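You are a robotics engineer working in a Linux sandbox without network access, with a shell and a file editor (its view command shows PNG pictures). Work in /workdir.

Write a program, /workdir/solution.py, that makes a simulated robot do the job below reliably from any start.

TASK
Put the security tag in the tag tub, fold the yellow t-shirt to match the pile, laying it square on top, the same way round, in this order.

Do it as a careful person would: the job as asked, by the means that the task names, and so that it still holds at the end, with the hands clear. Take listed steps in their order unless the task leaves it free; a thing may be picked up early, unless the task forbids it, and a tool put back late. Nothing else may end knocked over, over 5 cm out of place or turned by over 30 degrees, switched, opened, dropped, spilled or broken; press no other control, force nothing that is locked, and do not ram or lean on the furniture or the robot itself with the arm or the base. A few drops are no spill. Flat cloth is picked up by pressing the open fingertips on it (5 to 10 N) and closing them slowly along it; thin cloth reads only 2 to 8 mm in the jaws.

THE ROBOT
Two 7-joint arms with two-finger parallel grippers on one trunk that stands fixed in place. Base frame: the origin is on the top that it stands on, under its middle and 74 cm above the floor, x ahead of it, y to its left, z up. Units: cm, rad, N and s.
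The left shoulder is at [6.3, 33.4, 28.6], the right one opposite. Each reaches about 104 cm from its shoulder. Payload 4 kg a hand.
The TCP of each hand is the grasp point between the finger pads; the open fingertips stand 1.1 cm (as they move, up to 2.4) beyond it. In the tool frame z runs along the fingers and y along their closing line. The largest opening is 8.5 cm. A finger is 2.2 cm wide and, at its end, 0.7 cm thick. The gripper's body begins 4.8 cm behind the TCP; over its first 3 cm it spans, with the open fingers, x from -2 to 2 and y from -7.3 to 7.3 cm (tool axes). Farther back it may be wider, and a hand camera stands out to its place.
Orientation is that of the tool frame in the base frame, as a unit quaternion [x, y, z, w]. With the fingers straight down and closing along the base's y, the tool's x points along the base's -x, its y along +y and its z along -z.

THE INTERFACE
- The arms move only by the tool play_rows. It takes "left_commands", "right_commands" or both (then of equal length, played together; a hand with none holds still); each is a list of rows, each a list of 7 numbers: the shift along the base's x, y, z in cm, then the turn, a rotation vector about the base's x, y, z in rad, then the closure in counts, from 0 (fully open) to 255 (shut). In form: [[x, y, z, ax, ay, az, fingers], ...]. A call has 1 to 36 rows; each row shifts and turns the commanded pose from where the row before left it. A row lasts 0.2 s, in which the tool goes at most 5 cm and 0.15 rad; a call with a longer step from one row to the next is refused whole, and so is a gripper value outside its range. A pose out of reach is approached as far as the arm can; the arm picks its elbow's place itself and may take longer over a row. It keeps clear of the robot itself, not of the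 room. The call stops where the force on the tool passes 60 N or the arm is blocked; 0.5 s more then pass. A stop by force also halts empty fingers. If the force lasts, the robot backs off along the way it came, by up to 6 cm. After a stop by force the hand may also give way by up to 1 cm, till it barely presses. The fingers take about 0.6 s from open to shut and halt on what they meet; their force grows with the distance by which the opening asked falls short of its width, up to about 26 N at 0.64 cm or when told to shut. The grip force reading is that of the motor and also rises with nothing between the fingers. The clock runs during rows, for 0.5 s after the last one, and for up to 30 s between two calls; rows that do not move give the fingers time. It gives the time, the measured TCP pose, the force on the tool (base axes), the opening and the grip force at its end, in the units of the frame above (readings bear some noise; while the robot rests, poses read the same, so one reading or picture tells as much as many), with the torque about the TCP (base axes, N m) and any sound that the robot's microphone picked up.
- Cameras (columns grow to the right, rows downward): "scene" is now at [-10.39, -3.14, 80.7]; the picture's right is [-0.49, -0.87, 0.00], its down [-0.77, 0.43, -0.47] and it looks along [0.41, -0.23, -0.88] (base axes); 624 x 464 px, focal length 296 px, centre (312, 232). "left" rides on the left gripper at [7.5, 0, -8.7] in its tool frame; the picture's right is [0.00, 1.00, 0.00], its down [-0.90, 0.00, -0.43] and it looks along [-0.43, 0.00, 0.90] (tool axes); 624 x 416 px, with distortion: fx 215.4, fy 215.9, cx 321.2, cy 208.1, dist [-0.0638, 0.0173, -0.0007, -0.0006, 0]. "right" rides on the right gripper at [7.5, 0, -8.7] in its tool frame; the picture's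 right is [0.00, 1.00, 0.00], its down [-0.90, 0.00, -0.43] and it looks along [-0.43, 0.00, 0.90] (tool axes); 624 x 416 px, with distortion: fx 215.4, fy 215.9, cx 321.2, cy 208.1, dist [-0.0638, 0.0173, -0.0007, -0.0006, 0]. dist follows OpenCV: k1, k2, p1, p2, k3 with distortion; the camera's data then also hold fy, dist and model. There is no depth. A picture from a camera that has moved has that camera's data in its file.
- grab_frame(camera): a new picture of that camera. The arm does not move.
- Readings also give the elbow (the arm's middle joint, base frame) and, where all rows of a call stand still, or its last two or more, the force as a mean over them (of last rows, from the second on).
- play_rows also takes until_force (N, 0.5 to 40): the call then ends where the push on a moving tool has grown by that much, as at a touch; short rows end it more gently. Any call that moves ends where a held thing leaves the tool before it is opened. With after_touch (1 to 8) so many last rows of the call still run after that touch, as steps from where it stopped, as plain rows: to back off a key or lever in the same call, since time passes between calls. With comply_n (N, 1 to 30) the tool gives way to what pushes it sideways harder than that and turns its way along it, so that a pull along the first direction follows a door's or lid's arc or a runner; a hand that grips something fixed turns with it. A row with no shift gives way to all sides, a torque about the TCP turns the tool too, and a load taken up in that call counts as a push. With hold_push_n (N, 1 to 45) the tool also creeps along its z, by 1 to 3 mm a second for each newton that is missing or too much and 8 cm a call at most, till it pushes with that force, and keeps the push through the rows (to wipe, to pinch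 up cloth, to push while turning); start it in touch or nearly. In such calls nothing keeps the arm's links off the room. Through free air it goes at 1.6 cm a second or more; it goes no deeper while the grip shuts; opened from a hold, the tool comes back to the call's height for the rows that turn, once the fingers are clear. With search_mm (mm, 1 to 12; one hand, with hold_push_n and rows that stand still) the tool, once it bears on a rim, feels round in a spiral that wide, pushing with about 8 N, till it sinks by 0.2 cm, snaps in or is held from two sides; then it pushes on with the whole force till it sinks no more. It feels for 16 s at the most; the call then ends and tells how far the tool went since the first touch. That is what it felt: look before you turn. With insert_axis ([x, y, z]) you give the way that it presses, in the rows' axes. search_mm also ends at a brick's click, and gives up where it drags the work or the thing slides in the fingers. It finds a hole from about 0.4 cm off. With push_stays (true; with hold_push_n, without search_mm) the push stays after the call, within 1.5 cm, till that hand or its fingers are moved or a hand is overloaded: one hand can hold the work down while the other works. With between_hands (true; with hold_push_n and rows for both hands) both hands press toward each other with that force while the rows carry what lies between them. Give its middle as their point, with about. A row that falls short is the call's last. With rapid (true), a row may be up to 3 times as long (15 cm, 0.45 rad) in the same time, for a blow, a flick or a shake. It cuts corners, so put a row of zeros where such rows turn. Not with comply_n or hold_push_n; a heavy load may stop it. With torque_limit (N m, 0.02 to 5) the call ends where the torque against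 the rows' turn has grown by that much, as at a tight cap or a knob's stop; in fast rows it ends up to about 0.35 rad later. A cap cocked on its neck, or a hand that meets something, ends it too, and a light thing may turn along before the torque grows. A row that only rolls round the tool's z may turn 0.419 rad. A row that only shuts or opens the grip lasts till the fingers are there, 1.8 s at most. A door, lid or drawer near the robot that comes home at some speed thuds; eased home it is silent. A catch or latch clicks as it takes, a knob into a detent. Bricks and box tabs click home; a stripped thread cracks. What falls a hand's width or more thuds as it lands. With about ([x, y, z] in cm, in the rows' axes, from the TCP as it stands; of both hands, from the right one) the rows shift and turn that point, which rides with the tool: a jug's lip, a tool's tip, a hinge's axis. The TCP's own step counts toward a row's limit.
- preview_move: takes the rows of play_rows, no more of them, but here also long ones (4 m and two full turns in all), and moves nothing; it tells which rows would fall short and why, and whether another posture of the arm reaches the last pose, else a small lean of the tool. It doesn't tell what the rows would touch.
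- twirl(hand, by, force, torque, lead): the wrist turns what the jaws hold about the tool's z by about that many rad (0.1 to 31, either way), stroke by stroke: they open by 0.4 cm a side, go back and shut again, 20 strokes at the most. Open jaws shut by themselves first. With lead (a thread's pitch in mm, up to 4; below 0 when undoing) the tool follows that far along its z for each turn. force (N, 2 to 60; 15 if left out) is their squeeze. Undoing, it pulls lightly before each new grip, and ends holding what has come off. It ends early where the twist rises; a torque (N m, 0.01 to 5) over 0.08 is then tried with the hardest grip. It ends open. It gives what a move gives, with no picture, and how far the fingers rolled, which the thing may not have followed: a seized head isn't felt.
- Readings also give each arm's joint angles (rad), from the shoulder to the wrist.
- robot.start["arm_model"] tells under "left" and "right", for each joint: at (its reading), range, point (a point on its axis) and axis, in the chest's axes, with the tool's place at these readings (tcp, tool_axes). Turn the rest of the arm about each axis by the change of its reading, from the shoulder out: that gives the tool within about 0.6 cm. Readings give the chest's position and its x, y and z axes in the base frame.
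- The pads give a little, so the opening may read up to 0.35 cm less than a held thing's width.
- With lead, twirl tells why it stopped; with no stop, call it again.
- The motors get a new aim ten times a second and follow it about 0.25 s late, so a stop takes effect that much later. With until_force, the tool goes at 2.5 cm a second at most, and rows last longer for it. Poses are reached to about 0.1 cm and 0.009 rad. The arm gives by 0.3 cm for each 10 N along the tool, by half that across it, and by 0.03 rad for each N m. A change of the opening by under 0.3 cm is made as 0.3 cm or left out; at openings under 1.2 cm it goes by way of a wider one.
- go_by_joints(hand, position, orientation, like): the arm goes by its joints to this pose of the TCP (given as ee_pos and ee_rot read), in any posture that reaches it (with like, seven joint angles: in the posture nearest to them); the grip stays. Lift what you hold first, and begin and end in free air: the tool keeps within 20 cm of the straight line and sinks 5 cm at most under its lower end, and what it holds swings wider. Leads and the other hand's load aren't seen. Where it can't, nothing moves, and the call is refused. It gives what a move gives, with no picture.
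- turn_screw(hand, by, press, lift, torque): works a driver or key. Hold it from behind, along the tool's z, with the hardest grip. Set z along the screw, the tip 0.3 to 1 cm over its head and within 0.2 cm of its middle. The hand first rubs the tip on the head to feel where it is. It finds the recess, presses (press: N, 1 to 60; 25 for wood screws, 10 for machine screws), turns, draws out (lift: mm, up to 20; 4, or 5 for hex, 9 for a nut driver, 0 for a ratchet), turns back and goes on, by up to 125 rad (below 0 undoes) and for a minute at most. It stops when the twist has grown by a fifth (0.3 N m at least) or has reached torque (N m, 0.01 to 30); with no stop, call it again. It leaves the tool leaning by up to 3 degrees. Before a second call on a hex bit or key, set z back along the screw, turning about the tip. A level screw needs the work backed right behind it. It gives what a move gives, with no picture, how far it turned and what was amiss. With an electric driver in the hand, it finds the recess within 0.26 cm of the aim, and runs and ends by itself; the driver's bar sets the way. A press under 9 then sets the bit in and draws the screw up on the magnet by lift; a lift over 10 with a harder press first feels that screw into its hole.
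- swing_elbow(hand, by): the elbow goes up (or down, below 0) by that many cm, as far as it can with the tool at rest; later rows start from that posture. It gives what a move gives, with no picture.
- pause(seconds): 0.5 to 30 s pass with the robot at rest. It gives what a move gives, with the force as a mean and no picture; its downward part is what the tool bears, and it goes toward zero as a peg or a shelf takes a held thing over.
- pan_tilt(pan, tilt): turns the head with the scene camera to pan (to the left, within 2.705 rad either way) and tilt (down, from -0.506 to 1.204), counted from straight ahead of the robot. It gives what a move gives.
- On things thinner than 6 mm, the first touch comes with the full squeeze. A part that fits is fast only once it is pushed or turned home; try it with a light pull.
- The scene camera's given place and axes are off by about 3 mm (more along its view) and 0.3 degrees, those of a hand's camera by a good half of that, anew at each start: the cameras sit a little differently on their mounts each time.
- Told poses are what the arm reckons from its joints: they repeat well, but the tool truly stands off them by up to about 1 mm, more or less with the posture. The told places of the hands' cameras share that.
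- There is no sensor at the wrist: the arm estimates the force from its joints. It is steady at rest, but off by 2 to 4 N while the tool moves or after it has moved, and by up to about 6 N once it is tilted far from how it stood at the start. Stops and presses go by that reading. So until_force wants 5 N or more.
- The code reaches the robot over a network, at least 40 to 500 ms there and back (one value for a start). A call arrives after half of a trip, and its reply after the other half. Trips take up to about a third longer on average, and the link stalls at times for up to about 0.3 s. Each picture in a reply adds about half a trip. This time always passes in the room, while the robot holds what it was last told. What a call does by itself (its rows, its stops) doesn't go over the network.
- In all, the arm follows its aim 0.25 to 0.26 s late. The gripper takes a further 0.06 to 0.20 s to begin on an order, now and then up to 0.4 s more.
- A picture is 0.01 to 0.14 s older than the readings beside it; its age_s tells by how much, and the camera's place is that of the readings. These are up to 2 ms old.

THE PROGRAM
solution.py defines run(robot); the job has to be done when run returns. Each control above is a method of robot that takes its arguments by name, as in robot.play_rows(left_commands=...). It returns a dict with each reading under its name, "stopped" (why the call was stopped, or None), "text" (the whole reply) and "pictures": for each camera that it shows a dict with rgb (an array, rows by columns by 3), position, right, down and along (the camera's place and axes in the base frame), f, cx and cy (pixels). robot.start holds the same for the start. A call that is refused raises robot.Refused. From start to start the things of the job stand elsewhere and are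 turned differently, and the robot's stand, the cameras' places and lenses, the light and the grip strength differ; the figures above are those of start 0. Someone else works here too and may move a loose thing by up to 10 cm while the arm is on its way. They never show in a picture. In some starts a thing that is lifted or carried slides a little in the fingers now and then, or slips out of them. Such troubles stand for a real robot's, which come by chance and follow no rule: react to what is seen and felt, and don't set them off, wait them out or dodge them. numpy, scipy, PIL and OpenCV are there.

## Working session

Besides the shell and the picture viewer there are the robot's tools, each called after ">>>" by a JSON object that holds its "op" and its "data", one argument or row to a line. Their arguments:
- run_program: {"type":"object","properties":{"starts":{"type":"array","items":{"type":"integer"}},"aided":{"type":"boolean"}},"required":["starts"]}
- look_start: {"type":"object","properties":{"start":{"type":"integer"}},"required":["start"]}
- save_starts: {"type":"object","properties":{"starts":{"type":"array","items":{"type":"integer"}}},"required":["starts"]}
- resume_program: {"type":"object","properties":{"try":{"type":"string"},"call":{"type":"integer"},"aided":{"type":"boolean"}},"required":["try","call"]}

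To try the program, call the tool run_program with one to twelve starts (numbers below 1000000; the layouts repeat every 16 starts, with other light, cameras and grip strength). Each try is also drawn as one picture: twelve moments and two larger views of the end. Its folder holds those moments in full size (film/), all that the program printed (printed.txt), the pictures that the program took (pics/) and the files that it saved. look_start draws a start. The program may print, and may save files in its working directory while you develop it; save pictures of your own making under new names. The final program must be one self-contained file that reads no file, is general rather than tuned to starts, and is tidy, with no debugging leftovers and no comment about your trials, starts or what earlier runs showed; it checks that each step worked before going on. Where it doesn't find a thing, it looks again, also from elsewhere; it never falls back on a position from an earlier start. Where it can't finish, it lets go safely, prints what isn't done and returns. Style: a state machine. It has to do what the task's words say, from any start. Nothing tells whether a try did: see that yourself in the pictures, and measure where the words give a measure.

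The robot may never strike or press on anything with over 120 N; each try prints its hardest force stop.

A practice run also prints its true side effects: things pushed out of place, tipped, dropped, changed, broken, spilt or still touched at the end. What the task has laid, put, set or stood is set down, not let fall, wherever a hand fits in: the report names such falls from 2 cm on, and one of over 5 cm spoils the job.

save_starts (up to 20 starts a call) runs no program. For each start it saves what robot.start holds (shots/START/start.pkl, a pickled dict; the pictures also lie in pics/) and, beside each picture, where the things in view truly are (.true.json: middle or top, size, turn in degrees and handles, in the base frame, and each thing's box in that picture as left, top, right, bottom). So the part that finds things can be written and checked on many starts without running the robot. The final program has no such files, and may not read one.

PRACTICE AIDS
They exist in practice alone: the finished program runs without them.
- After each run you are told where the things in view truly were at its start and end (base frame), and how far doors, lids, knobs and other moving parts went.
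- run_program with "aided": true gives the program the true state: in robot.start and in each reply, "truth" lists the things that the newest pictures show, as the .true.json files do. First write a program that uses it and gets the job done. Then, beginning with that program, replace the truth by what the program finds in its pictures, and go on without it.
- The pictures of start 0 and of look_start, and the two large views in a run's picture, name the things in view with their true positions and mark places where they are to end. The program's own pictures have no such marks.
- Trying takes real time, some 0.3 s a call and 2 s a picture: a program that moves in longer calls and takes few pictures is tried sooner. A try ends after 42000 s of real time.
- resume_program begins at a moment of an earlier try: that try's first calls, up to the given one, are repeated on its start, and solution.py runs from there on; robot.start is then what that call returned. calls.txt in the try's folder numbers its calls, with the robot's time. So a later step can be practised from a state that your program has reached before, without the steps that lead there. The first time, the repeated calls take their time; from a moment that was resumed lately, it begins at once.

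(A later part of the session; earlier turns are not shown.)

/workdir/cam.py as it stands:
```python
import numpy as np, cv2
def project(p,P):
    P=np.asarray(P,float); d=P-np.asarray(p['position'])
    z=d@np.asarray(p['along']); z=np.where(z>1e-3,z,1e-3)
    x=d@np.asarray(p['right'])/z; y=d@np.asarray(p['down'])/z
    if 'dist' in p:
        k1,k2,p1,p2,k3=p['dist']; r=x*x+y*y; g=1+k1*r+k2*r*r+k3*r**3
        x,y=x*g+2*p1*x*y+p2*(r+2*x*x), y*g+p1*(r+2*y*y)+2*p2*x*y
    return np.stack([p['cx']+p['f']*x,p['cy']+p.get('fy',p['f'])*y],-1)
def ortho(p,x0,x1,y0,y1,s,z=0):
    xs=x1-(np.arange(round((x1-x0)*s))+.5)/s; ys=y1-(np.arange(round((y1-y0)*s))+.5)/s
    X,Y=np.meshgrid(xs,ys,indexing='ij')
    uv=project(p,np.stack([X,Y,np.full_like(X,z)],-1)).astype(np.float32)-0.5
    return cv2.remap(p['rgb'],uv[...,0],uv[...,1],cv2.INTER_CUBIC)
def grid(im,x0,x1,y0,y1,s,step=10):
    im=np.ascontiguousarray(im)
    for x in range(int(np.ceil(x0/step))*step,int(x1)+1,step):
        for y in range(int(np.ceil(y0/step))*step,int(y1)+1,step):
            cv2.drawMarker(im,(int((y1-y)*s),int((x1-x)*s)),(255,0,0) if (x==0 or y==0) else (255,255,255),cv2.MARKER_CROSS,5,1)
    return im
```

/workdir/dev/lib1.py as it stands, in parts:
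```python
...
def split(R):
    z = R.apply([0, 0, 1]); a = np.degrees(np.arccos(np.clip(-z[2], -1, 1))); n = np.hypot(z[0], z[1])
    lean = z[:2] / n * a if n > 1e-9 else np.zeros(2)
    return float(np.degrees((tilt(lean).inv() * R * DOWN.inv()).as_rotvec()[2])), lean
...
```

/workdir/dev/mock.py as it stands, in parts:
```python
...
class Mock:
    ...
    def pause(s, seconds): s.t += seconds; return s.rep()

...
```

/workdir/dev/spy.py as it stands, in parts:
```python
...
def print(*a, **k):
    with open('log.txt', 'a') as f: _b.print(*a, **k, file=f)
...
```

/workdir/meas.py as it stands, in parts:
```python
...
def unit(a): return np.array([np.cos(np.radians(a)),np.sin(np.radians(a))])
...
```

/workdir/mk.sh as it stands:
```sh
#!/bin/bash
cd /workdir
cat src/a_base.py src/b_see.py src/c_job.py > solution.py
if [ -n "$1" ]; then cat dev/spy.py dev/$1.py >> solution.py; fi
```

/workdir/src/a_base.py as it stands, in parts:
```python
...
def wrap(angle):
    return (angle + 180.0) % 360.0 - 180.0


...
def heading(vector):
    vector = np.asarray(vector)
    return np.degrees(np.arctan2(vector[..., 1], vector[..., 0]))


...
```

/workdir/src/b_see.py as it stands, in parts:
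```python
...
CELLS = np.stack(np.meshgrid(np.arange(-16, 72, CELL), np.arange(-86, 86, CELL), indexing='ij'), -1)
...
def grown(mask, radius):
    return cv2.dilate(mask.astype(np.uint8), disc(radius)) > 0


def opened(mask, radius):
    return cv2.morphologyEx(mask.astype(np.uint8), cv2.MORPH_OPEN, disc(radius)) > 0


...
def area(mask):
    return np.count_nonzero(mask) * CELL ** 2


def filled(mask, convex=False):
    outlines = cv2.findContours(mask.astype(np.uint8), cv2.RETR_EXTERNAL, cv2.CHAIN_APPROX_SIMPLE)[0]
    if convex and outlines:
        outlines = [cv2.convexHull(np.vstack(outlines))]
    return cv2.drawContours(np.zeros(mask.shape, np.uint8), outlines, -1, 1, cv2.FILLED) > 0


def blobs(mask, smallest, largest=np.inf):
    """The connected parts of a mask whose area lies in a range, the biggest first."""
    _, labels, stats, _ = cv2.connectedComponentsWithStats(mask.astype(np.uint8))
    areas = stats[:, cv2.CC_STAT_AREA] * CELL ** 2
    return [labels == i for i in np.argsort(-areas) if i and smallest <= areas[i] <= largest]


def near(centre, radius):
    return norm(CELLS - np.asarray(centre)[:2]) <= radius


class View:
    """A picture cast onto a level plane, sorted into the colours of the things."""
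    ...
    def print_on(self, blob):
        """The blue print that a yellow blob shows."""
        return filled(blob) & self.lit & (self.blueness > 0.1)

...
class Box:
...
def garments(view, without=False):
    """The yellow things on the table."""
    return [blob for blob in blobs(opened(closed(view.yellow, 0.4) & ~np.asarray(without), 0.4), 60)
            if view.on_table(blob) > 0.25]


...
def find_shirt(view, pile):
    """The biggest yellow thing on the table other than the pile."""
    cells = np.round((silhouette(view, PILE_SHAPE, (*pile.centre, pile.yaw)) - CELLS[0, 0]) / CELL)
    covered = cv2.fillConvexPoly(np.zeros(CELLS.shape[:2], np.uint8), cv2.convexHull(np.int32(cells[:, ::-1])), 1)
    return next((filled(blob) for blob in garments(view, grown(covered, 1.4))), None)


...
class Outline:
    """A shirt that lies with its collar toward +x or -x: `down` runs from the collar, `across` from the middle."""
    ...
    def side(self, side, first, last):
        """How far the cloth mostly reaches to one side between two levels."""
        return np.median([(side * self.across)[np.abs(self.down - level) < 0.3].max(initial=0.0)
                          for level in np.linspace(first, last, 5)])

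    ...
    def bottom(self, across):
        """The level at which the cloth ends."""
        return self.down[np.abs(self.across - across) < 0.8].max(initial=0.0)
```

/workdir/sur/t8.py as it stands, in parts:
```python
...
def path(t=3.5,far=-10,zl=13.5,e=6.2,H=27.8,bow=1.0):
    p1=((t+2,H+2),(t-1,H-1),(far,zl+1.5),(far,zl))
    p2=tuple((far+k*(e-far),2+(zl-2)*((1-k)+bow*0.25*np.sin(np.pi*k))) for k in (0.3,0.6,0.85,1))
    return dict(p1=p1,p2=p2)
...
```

```bash
cd /workdir; python stage.py 019 take_sleeve:0,take_other_sleeve:0,take_hem:0,lay_flat:0 8 235 30 0.8 320 321 325 333 322 323 324 331 335 329
```

```text
(no output)
```

View /workdir/v/m.png

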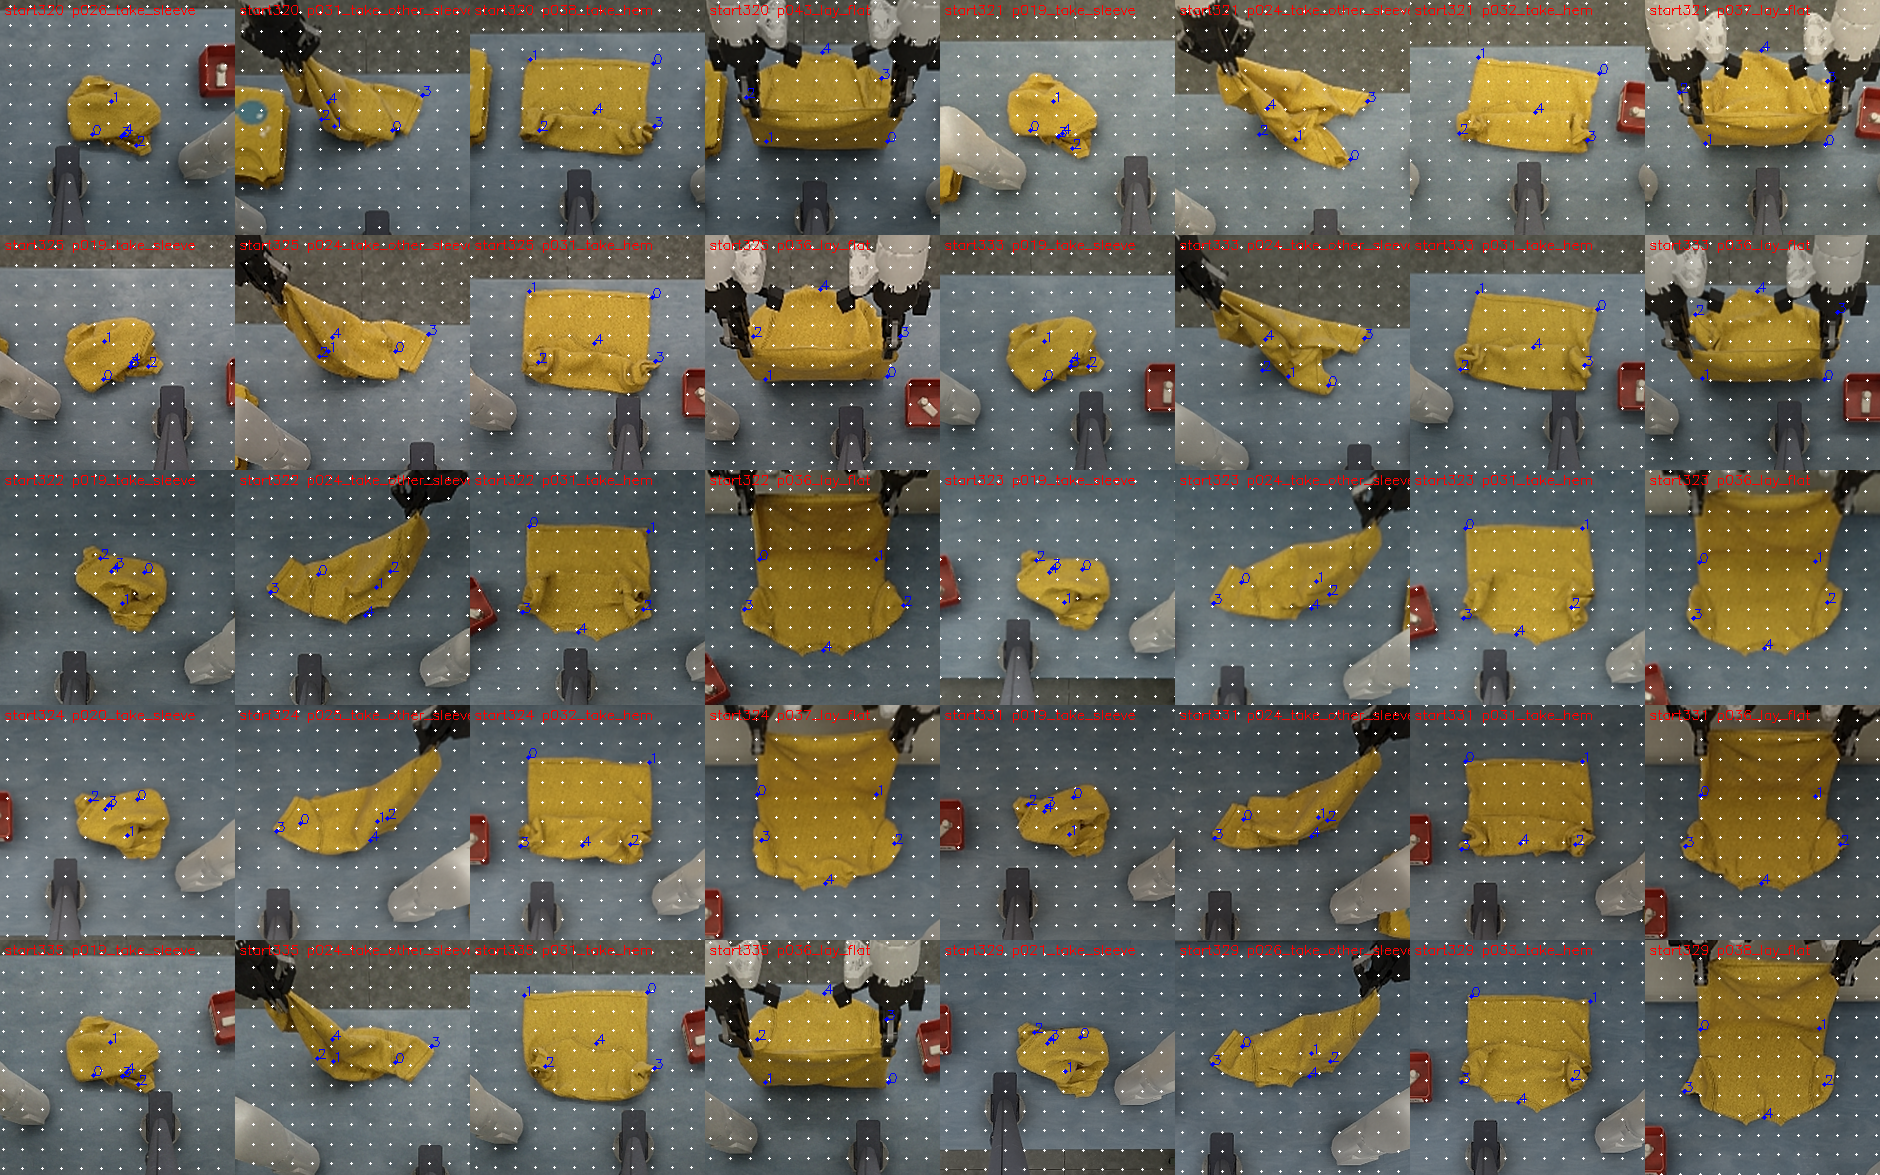

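```bash
cd /workdir; cat > solution.py <<'E'
import time
def run(robot):
    print('begin', time.strftime('%X'), sorted(robot.start)[:6], list(robot.start.get('pictures', {})))
    for i in range(6): robot.pause(seconds=2.0)
    print('end', time.strftime('%X'))
E
nproc
```

```text
2
```

>>> {"op": "resume_program", "data": {
  "try": "runs/019_start320",
  "call": 3,
  "aided": true
}}

```text
start 320: the program ran to its end; ended at 25 s after 6 calls; force stops 0; side effects: none; picture: runs/020_start320/film.png
truly, at the start (base frame, cm): security tag middle [39.6, -46.8, 1.1], turned 13.0 degrees; tag tub top [27.6, -39.1, 0.4], turned 2.0 degrees; yellow t-shirt middle [16.6, -12.3, 2.8], its own corners (two of the hem, then the upper outer ends) [[12.3, -5.8, 0.2], [20.6, -10.8, 0.1], [9.4, -17.2, 0.1], [11.8, -13.2, 3.6]], the middle of its top edge [12.6, -14.2, 2.9], 22% lying open; tag tub middle [27.6, -39.1, 2.5], turned 2.0 degrees; folded yellow t-shirt middle [26.8, 25.7, 5.2], turned 84.0 degrees
truly, at the end (base frame, cm): security tag middle [39.6, -46.8, 1.1], turned 13.0 degrees; tag tub top [27.6, -39.1, 0.4], turned 2.0 degrees; yellow t-shirt middle [16.6, -12.3, 2.8], its own corners (two of the hem, then the upper outer ends) [[12.3, -5.8, 0.2], [20.6, -10.8, 0.1], [9.4, -17.2, 0.1], [11.8, -13.2, 3.6]], the middle of its top edge [12.6, -14.2, 2.9], 22% lying open; tag tub middle [27.6, -39.1, 2.5], turned 2.0 degrees; folded yellow t-shirt middle [26.8, 25.7, 5.2], turned 84.0 degrees; folded yellow t-shirt middle [26.6, 26.8, 3.1], turned 85.0 degrees
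begin 14:34:35 ['arm_model', 'chest axes', 'chest position', 'head pan, tilt', 'left_ee_pos', 'left_ee_rot'] ['scene']
end 14:35:02
```

>>> {"op": "resume_program", "data": {
  "try": "runs/019_start323",
  "call": 3,
  "aided": true
}}

```text
start 323: the program ran to its end; ended at 26 s after 6 calls; force stops 0; side effects: none; picture: runs/021_start323/film.png
truly, at the start (base frame, cm): security tag middle [4.7, 13.1, 1.1], turned -14.0 degrees; tag tub top [17.8, 21.0, 0.4], turned 15.0 degrees; yellow t-shirt middle [17.9, -10.0, 2.8], its own corners (two of the hem, then the upper outer ends) [[22.6, -16.3, 0.2], [14.0, -11.8, 0.1], [24.8, -4.7, 0.1], [22.7, -8.8, 3.7]], the middle of its top edge [21.8, -7.9, 2.9], 22% lying open; tag tub middle [17.8, 21.0, 2.5], turned 15.0 degrees
truly, at the end (base frame, cm): security tag middle [4.7, 13.1, 1.1], turned -14.0 degrees; tag tub top [17.8, 21.0, 0.4], turned 15.0 degrees; yellow t-shirt middle [17.9, -10.0, 2.8], its own corners (two of the hem, then the upper outer ends) [[22.6, -16.3, 0.2], [14.0, -11.8, 0.1], [24.8, -4.7, 0.1], [22.7, -8.8, 3.7]], the middle of its top edge [21.8, -7.9, 2.9], 22% lying open; folded yellow t-shirt middle [21.3, -52.0, 5.2], turned -97.0 degrees; folded yellow t-shirt middle [21.5, -53.2, 3.1], turned -96.0 degrees; folded yellow t-shirt middle [22.1, -52.9, 1.0], turned -99.0 degrees
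begin 14:35:57 ['arm_model', 'chest axes', 'chest position', 'head pan, tilt', 'left_ee_pos', 'left_ee_rot'] ['scene']
end 14:36:32
```

```bash
cd /workdir; for d in $(ls -dt runs/* | head -2); do echo $d; cat $d/printed.txt; done
```

```text
runs/021_start323
begin 14:35:57 ['arm_model', 'chest axes', 'chest position', 'head pan, tilt', 'left_ee_pos', 'left_ee_rot'] ['scene']
end 14:36:32
runs/020_start320
begin 14:34:35 ['arm_model', 'chest axes', 'chest position', 'head pan, tilt', 'left_ee_pos', 'left_ee_rot'] ['scene']
end 14:35:02
```

```bash
cd /workdir; ./mk.sh; cat > dev/t_checks.py <<'E'
import sys,glob,pickle,numpy as np
sys.path.insert(0,'/workdir'); import solution as S
def load(f,h=0.5):
    p=pickle.load(open(f,'rb')); p['position']=np.array(p['position'])+[*p.get('shift',(0,0)),0]
    return S.View(p,h), S.Box(*p['pile'],0), p
for run in sys.argv[1:]:
  for d in sorted(glob.glob(f'runs/{run}_*'),key=lambda d:int(d.split('start')[1])):
    out=[d[5:8]+' '+d[14:]]
    for st in ('lay_flat','take_waist','take_side'):
        fs=sorted(glob.glob(f'{d}/p*_{st}.pkl'))
        if not fs: out.append('--'); continue
        v,pile,p=load(fs[0]); m=S.find_shirt(v,pile); col=np.sign(S.unit(pile.yaw)[0])
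        o=S.Outline(m,col if st=='take_side' else -col); mark=v.print_on(m)
        if st=='lay_flat': out.append(f'pr{S.area(mark):.0f}'); continue
        L=o.bottom(0); w=o.side(1,L-3.5,L-1.5)+o.side(-1,L-3.5,L-1.5); mid=(o.side(1,L-3.5,L-1)-o.side(-1,L-3.5,L-1))/2
        txt=f'L{L:.1f} w{w:.1f} sk{o.bottom(mid+11)-o.bottom(mid-11):.1f} a{S.area(m):.0f}'
        if st=='take_side' and mark.any():
            c=S.CELLS[mark].mean(0); txt+=f' pr{S.area(mark):.0f} dn{o.collar-c[0]*col:.1f} ac{(c[1]-o.middle-mid)*col:.1f} nk{(S.CELLS[m][o.down<1.2][:,1].mean()-o.middle-mid)*col:.1f}'
        out.append(txt)
    fs=sorted(glob.glob(f'{d}/p*_inspect.pkl'))
    if fs:
        v,pile,p=load(fs[0],8.3); g=max(S.garments(v),key=lambda b:S.area(b&S.near(pile.centre,14)))
        u=S.unit(pile.yaw); w=np.array([-u[1],u[0]]); A=np.array([u,w]).T
        P=(S.CELLS[g]-pile.centre)@A; mark=v.print_on(g); mark=S.blobs(mark,5)[0] if S.blobs(mark,5) else mark; M=(S.CELLS[mark]-pile.centre)@A
        ev=np.linalg.eigh(np.cov(M.T))[1][:,1]
        out.append(f'al {P[:,0].max():.1f} {P[:,0].min():.1f} ac {P[:,1].max():.1f} {P[:,1].min():.1f} pr{S.area(mark):.0f} {M.mean(0).round(1)} {S.wrap(2*(S.heading(ev)-90))/2:.0f}')
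    print(' | '.join(out))
E
python dev/t_checks.py 017 019
```

```text
017 0 | pr0 | L21.0 w32.6 sk0.8 a666 | L24.0 w32.2 sk0.4 a828 pr38 dn15.7 ac-0.1 nk-0.1 | al 10.6 -13.3 ac 8.6 -8.1 pr41 [-3.3 -0.2] 2
017 1 | pr0 | L21.4 w30.4 sk1.0 a685 | L24.2 w31.2 sk0.2 a794 pr36 dn15.5 ac-0.6 nk0.0 | al 10.9 -16.5 ac 8.8 -9.4 pr41 [-3.3 -1.2] -1
017 2 | -- | L34.2 w31.8 sk1.0 a1048 | L25.4 w30.2 sk-0.4 a760 pr31 dn12.9 ac0.9 nk3.3 | al 14.0 -14.4 ac 8.5 -7.9 pr0 [nan nan] nan
017 4 | -- | L35.6 w29.6 sk-1.0 a1232 | L23.2 w32.4 sk0.2 a778 pr33 dn14.9 ac0.4 nk-1.1 | al 11.8 -14.0 ac 8.8 -9.3 pr32 [-4.3  0.1] 1
017 5 | pr0 | L20.2 w31.6 sk-1.2 a672 | L23.4 w31.8 sk-0.4 a764 pr32 dn13.9 ac0.9 nk-1.4 | al 12.9 -16.1 ac 8.0 -10.0 pr30 [-1.9 -0.9] 19
017 7 | pr0 | L22.0 w32.2 sk0.0 a739 | L23.8 w31.6 sk0.6 a806 pr37 dn15.3 ac0.2 nk0.1 | al 10.2 -13.5 ac 8.9 -8.6 pr38 [-3.3  0. ] -4
017 9 | -- | L35.2 w26.4 sk-1.2 a1105 | L23.4 w30.4 sk-0.2 a694 pr30 dn13.9 ac0.0 nk-2.5 | al 11.5 -15.7 ac 8.5 -9.0 pr42 [-4.3 -0.9] -3
017 11 | -- | L32.6 w27.6 sk-0.4 a1049 | L25.8 w31.8 sk0.0 a867 pr28 dn13.0 ac-0.5 nk1.9 | al 14.2 -15.6 ac 8.8 -8.5 pr0 [nan nan] nan
017 12 | pr0 | L23.0 w33.0 sk0.0 a751 | L23.6 w32.6 sk0.4 a806 pr30 dn14.8 ac-0.1 nk3.4 | al 11.2 -11.9 ac 8.5 -9.5 pr40 [-2.4 -1. ] 4
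017 13 | pr0 | L22.0 w32.6 sk0.2 a707 | L24.6 w32.0 sk0.4 a858 pr33 dn15.5 ac0.1 nk0.1 | al 11.7 -15.6 ac 8.2 -9.0 pr35 [-2.4 -1.3] 3
017 14 | -- | L35.8 w25.8 sk0.0 a1113 | L23.4 w30.8 sk0.0 a737 pr34 dn14.6 ac-0.5 nk-0.2 | al 11.8 -15.4 ac 8.2 -8.7 pr38 [-4.3 -1.2] 8
017 15 | pr0 | L22.4 w32.2 sk0.4 a698 | L24.2 w32.2 sk0.8 a802 pr32 dn15.4 ac-0.1 nk0.4 | al 11.9 -13.8 ac 8.0 -9.0 pr41 [-2.8 -0.8] -4
019 320 | pr0 | L21.8 w32.8 sk-0.4 a754 | L22.0 w32.6 sk0.0 a756 pr33 dn15.9 ac0.2 nk2.0 | al 12.0 -12.0 ac 8.2 -10.0 pr39 [-3.3 -0.5] 7
019 321 | pr0 | L21.6 w34.0 sk1.2 a679 | L21.8 w33.8 sk0.4 a738 pr31 dn14.7 ac1.6 nk3.0 | al 11.3 -11.3 ac 9.1 -9.1 pr33 [-2.6  1.3] 7
019 322 | pr0 | L23.2 w32.8 sk0.4 a813 | L22.0 w33.0 sk-0.4 a759 pr32 dn15.4 ac-0.1 nk2.5 | al 12.2 -12.7 ac 8.4 -9.2 pr0 [nan nan] nan
019 323 | pr0 | L22.8 w35.0 sk0.0 a794 | L21.2 w32.8 sk0.8 a778 pr31 dn15.1 ac0.1 nk-3.0 | al 11.7 -11.7 ac 9.2 -9.1 pr38 [-4.2 -0.3] -4
019 324 | pr0 | L22.6 w32.6 sk-0.4 a767 | L21.8 w32.4 sk-0.4 a718 pr32 dn14.9 ac-0.2 nk-0.2 | al 12.7 -10.9 ac 8.3 -8.8 pr36 [-3.3 -1.7] -1
019 325 | pr0 | L20.8 w31.6 sk1.0 a677 | L23.8 w35.0 sk1.8 a760 pr32 dn16.1 ac1.1 nk2.8 | al 11.7 -11.2 ac 8.6 -11.2 pr37 [-2.4 -0.1] 3
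019 327 | pr0 | L21.4 w31.6 sk-0.6 a700 | L22.4 w31.8 sk1.4 a752 pr30 dn15.4 ac0.3 nk0.6 | al 10.6 -11.4 ac 8.3 -8.7 pr40 [-2.7 -1. ] -2
019 329 | pr0 | L23.0 w32.0 sk0.2 a775 | --
019 331 | pr0 | L21.0 w34.4 sk0.4 a757 | L21.4 w32.8 sk-0.2 a756 pr29 dn15.1 ac0.1 nk2.4 | al 12.5 -11.3 ac 8.8 -9.3 pr37 [-3.6 -1.4] -2
019 333 | pr0 | L20.6 w31.0 sk0.2 a687 | L24.2 w31.0 sk0.0 a758 pr34 dn15.8 ac0.1 nk-1.0 | al 13.0 -11.0 ac 8.7 -9.1 pr36 [-2.  -0.4] 6
019 334 | pr0 | L23.4 w33.6 sk0.2 a804 | L21.6 w32.4 sk-0.4 a711 pr30 dn14.9 ac-0.2 nk1.7
019 335 | pr0 | L21.2 w32.4 sk-1.0 a726 | L22.2 w31.8 sk0.6 a746 pr34 dn16.0 ac-0.3 nk-0.5 | al 11.4 -10.5 ac 8.8 -9.3 pr38 [-3.3 -0.7] 5
numpy/lib/_function_base_impl.py:571: RuntimeWarning: Mean of empty slice.
  avg = a.mean(axis, **keepdims_kw)
numpy/_core/_methods.py:136: RuntimeWarning: invalid value encountered in divide
  ret = um.true_divide(
/workdir/dev/t_checks.py:25: RuntimeWarning: Degrees of freedom <= 0 for slice
  ev=np.linalg.eigh(np.cov(M.T))[1][:,1]
numpy/lib/_function_base_impl.py:2914: RuntimeWarning: divide by zero encountered in divide
  c *= np.true_divide(1, fact)
numpy/lib/_function_base_impl.py:2914: RuntimeWarning: invalid value encountered in multiply
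  c *= np.true_divide(1, fact)
/workdir/dev/t_checks.py:26: RuntimeWarning: Mean of empty slice.
  out.append(f'al {P[:,0].max():.1f} {P[:,0].min():.1f} ac {P[:,1].max():.1f} {P[:,1].min():.1f} pr{S.area(mark):.0f} {M.mean(0).round(1)} {S.wrap(2*(S.heading(ev)-90))/2:.0f}')
```

```bash
cd /workdir; cat > dev/t_print.py <<'E'
import sys,glob,pickle,numpy as np
sys.path.insert(0,'/workdir'); import solution as S
for d in sorted(glob.glob('runs/019_*')+glob.glob('runs/017_*')):
    out=[]
    for st,h in (('take_side',.5),('inspect',8.3)):
        fs=sorted(glob.glob(f'{d}/p*_{st}.pkl'))
        if not fs: continue
        p=pickle.load(open(fs[0],'rb')); v=S.View(p,h); pile=S.Box(*p['pile'],0)
        g=S.find_shirt(v,pile) if st=='take_side' else max(S.garments(v),key=lambda b:S.area(b&S.near(pile.centre,14)))
        m=S.opened(v.print_on(g),0.5); ring=S.grown(g,5)&~S.grown(S.filled(g),1.5)&v.table
        G=np.log((v.rgb[...,1]+1)/(v.rgb[...,0]+1))
        if m.any(): out.append(f"b {np.median(v.blueness[m]):.2f} t {v.table_blue:.2f} {np.percentile(v.blueness[ring],99):.2f} g {np.median(G[m]):.2f} {np.median(G[ring]):.2f} {np.percentile(G[ring],99):.2f}")
    print(d[5:8],d[14:],' | '.join(out))
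E
python dev/t_print.py | head -14
```

```text
017 0 b 0.55 t 0.23 0.29 g 0.43 0.14 0.16 | b 0.58 t 0.27 0.36 g 0.45 0.15 0.21
017 1 b 0.45 t 0.16 0.20 g 0.36 0.09 0.12 | b 0.43 t 0.17 0.21 g 0.35 0.10 0.13
017 11 b 0.47 t 0.19 0.26 g 0.43 0.15 0.20
017 12 b 0.33 t 0.06 0.08 g 0.30 0.03 0.06 | b 0.45 t 0.17 0.22 g 0.39 0.13 0.16
017 13 b 0.38 t 0.12 0.15 g 0.34 0.09 0.11 | b 0.30 t 0.06 0.10 g 0.28 0.05 0.08
017 14 b 0.49 t 0.15 0.26 g 0.41 0.10 0.16 | b 0.39 t 0.09 0.12 g 0.34 0.06 0.08
017 15 b 0.37 t 0.10 0.13 g 0.33 0.08 0.11 | b 0.35 t 0.09 0.13 g 0.34 0.09 0.12
017 2 b 0.46 t 0.19 0.29 g 0.43 0.16 0.23
017 4 b 0.39 t 0.11 0.17 g 0.36 0.10 0.13 | b 0.38 t 0.13 0.17 g 0.33 0.10 0.13
017 5 b 0.37 t 0.09 0.12 g 0.34 0.07 0.11 | b 0.33 t 0.14 0.18 g 0.32 0.12 0.15
017 7 b 0.49 t 0.12 0.30 g 0.41 0.17 0.21 | b 0.41 t 0.12 0.17 g 0.36 0.08 0.12
017 9 b 0.38 t 0.13 0.19 g 0.35 0.11 0.14 | b 0.45 t 0.12 0.18 g 0.39 0.09 0.13
019 320 b 0.42 t 0.16 0.19 g 0.36 0.10 0.12 | b 0.45 t 0.15 0.19 g 0.41 0.11 0.15
019 321 b 0.32 t 0.05 0.08 g 0.32 0.06 0.08 | b 0.34 t 0.10 0.14 g 0.31 0.08 0.11
```

```bash
cd /workdir; python hangv.py 019 lay_on_pile:0,lay_on_pile:1 4 440 20 320 325 321 327 335 333
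```

```text
(no output)
```

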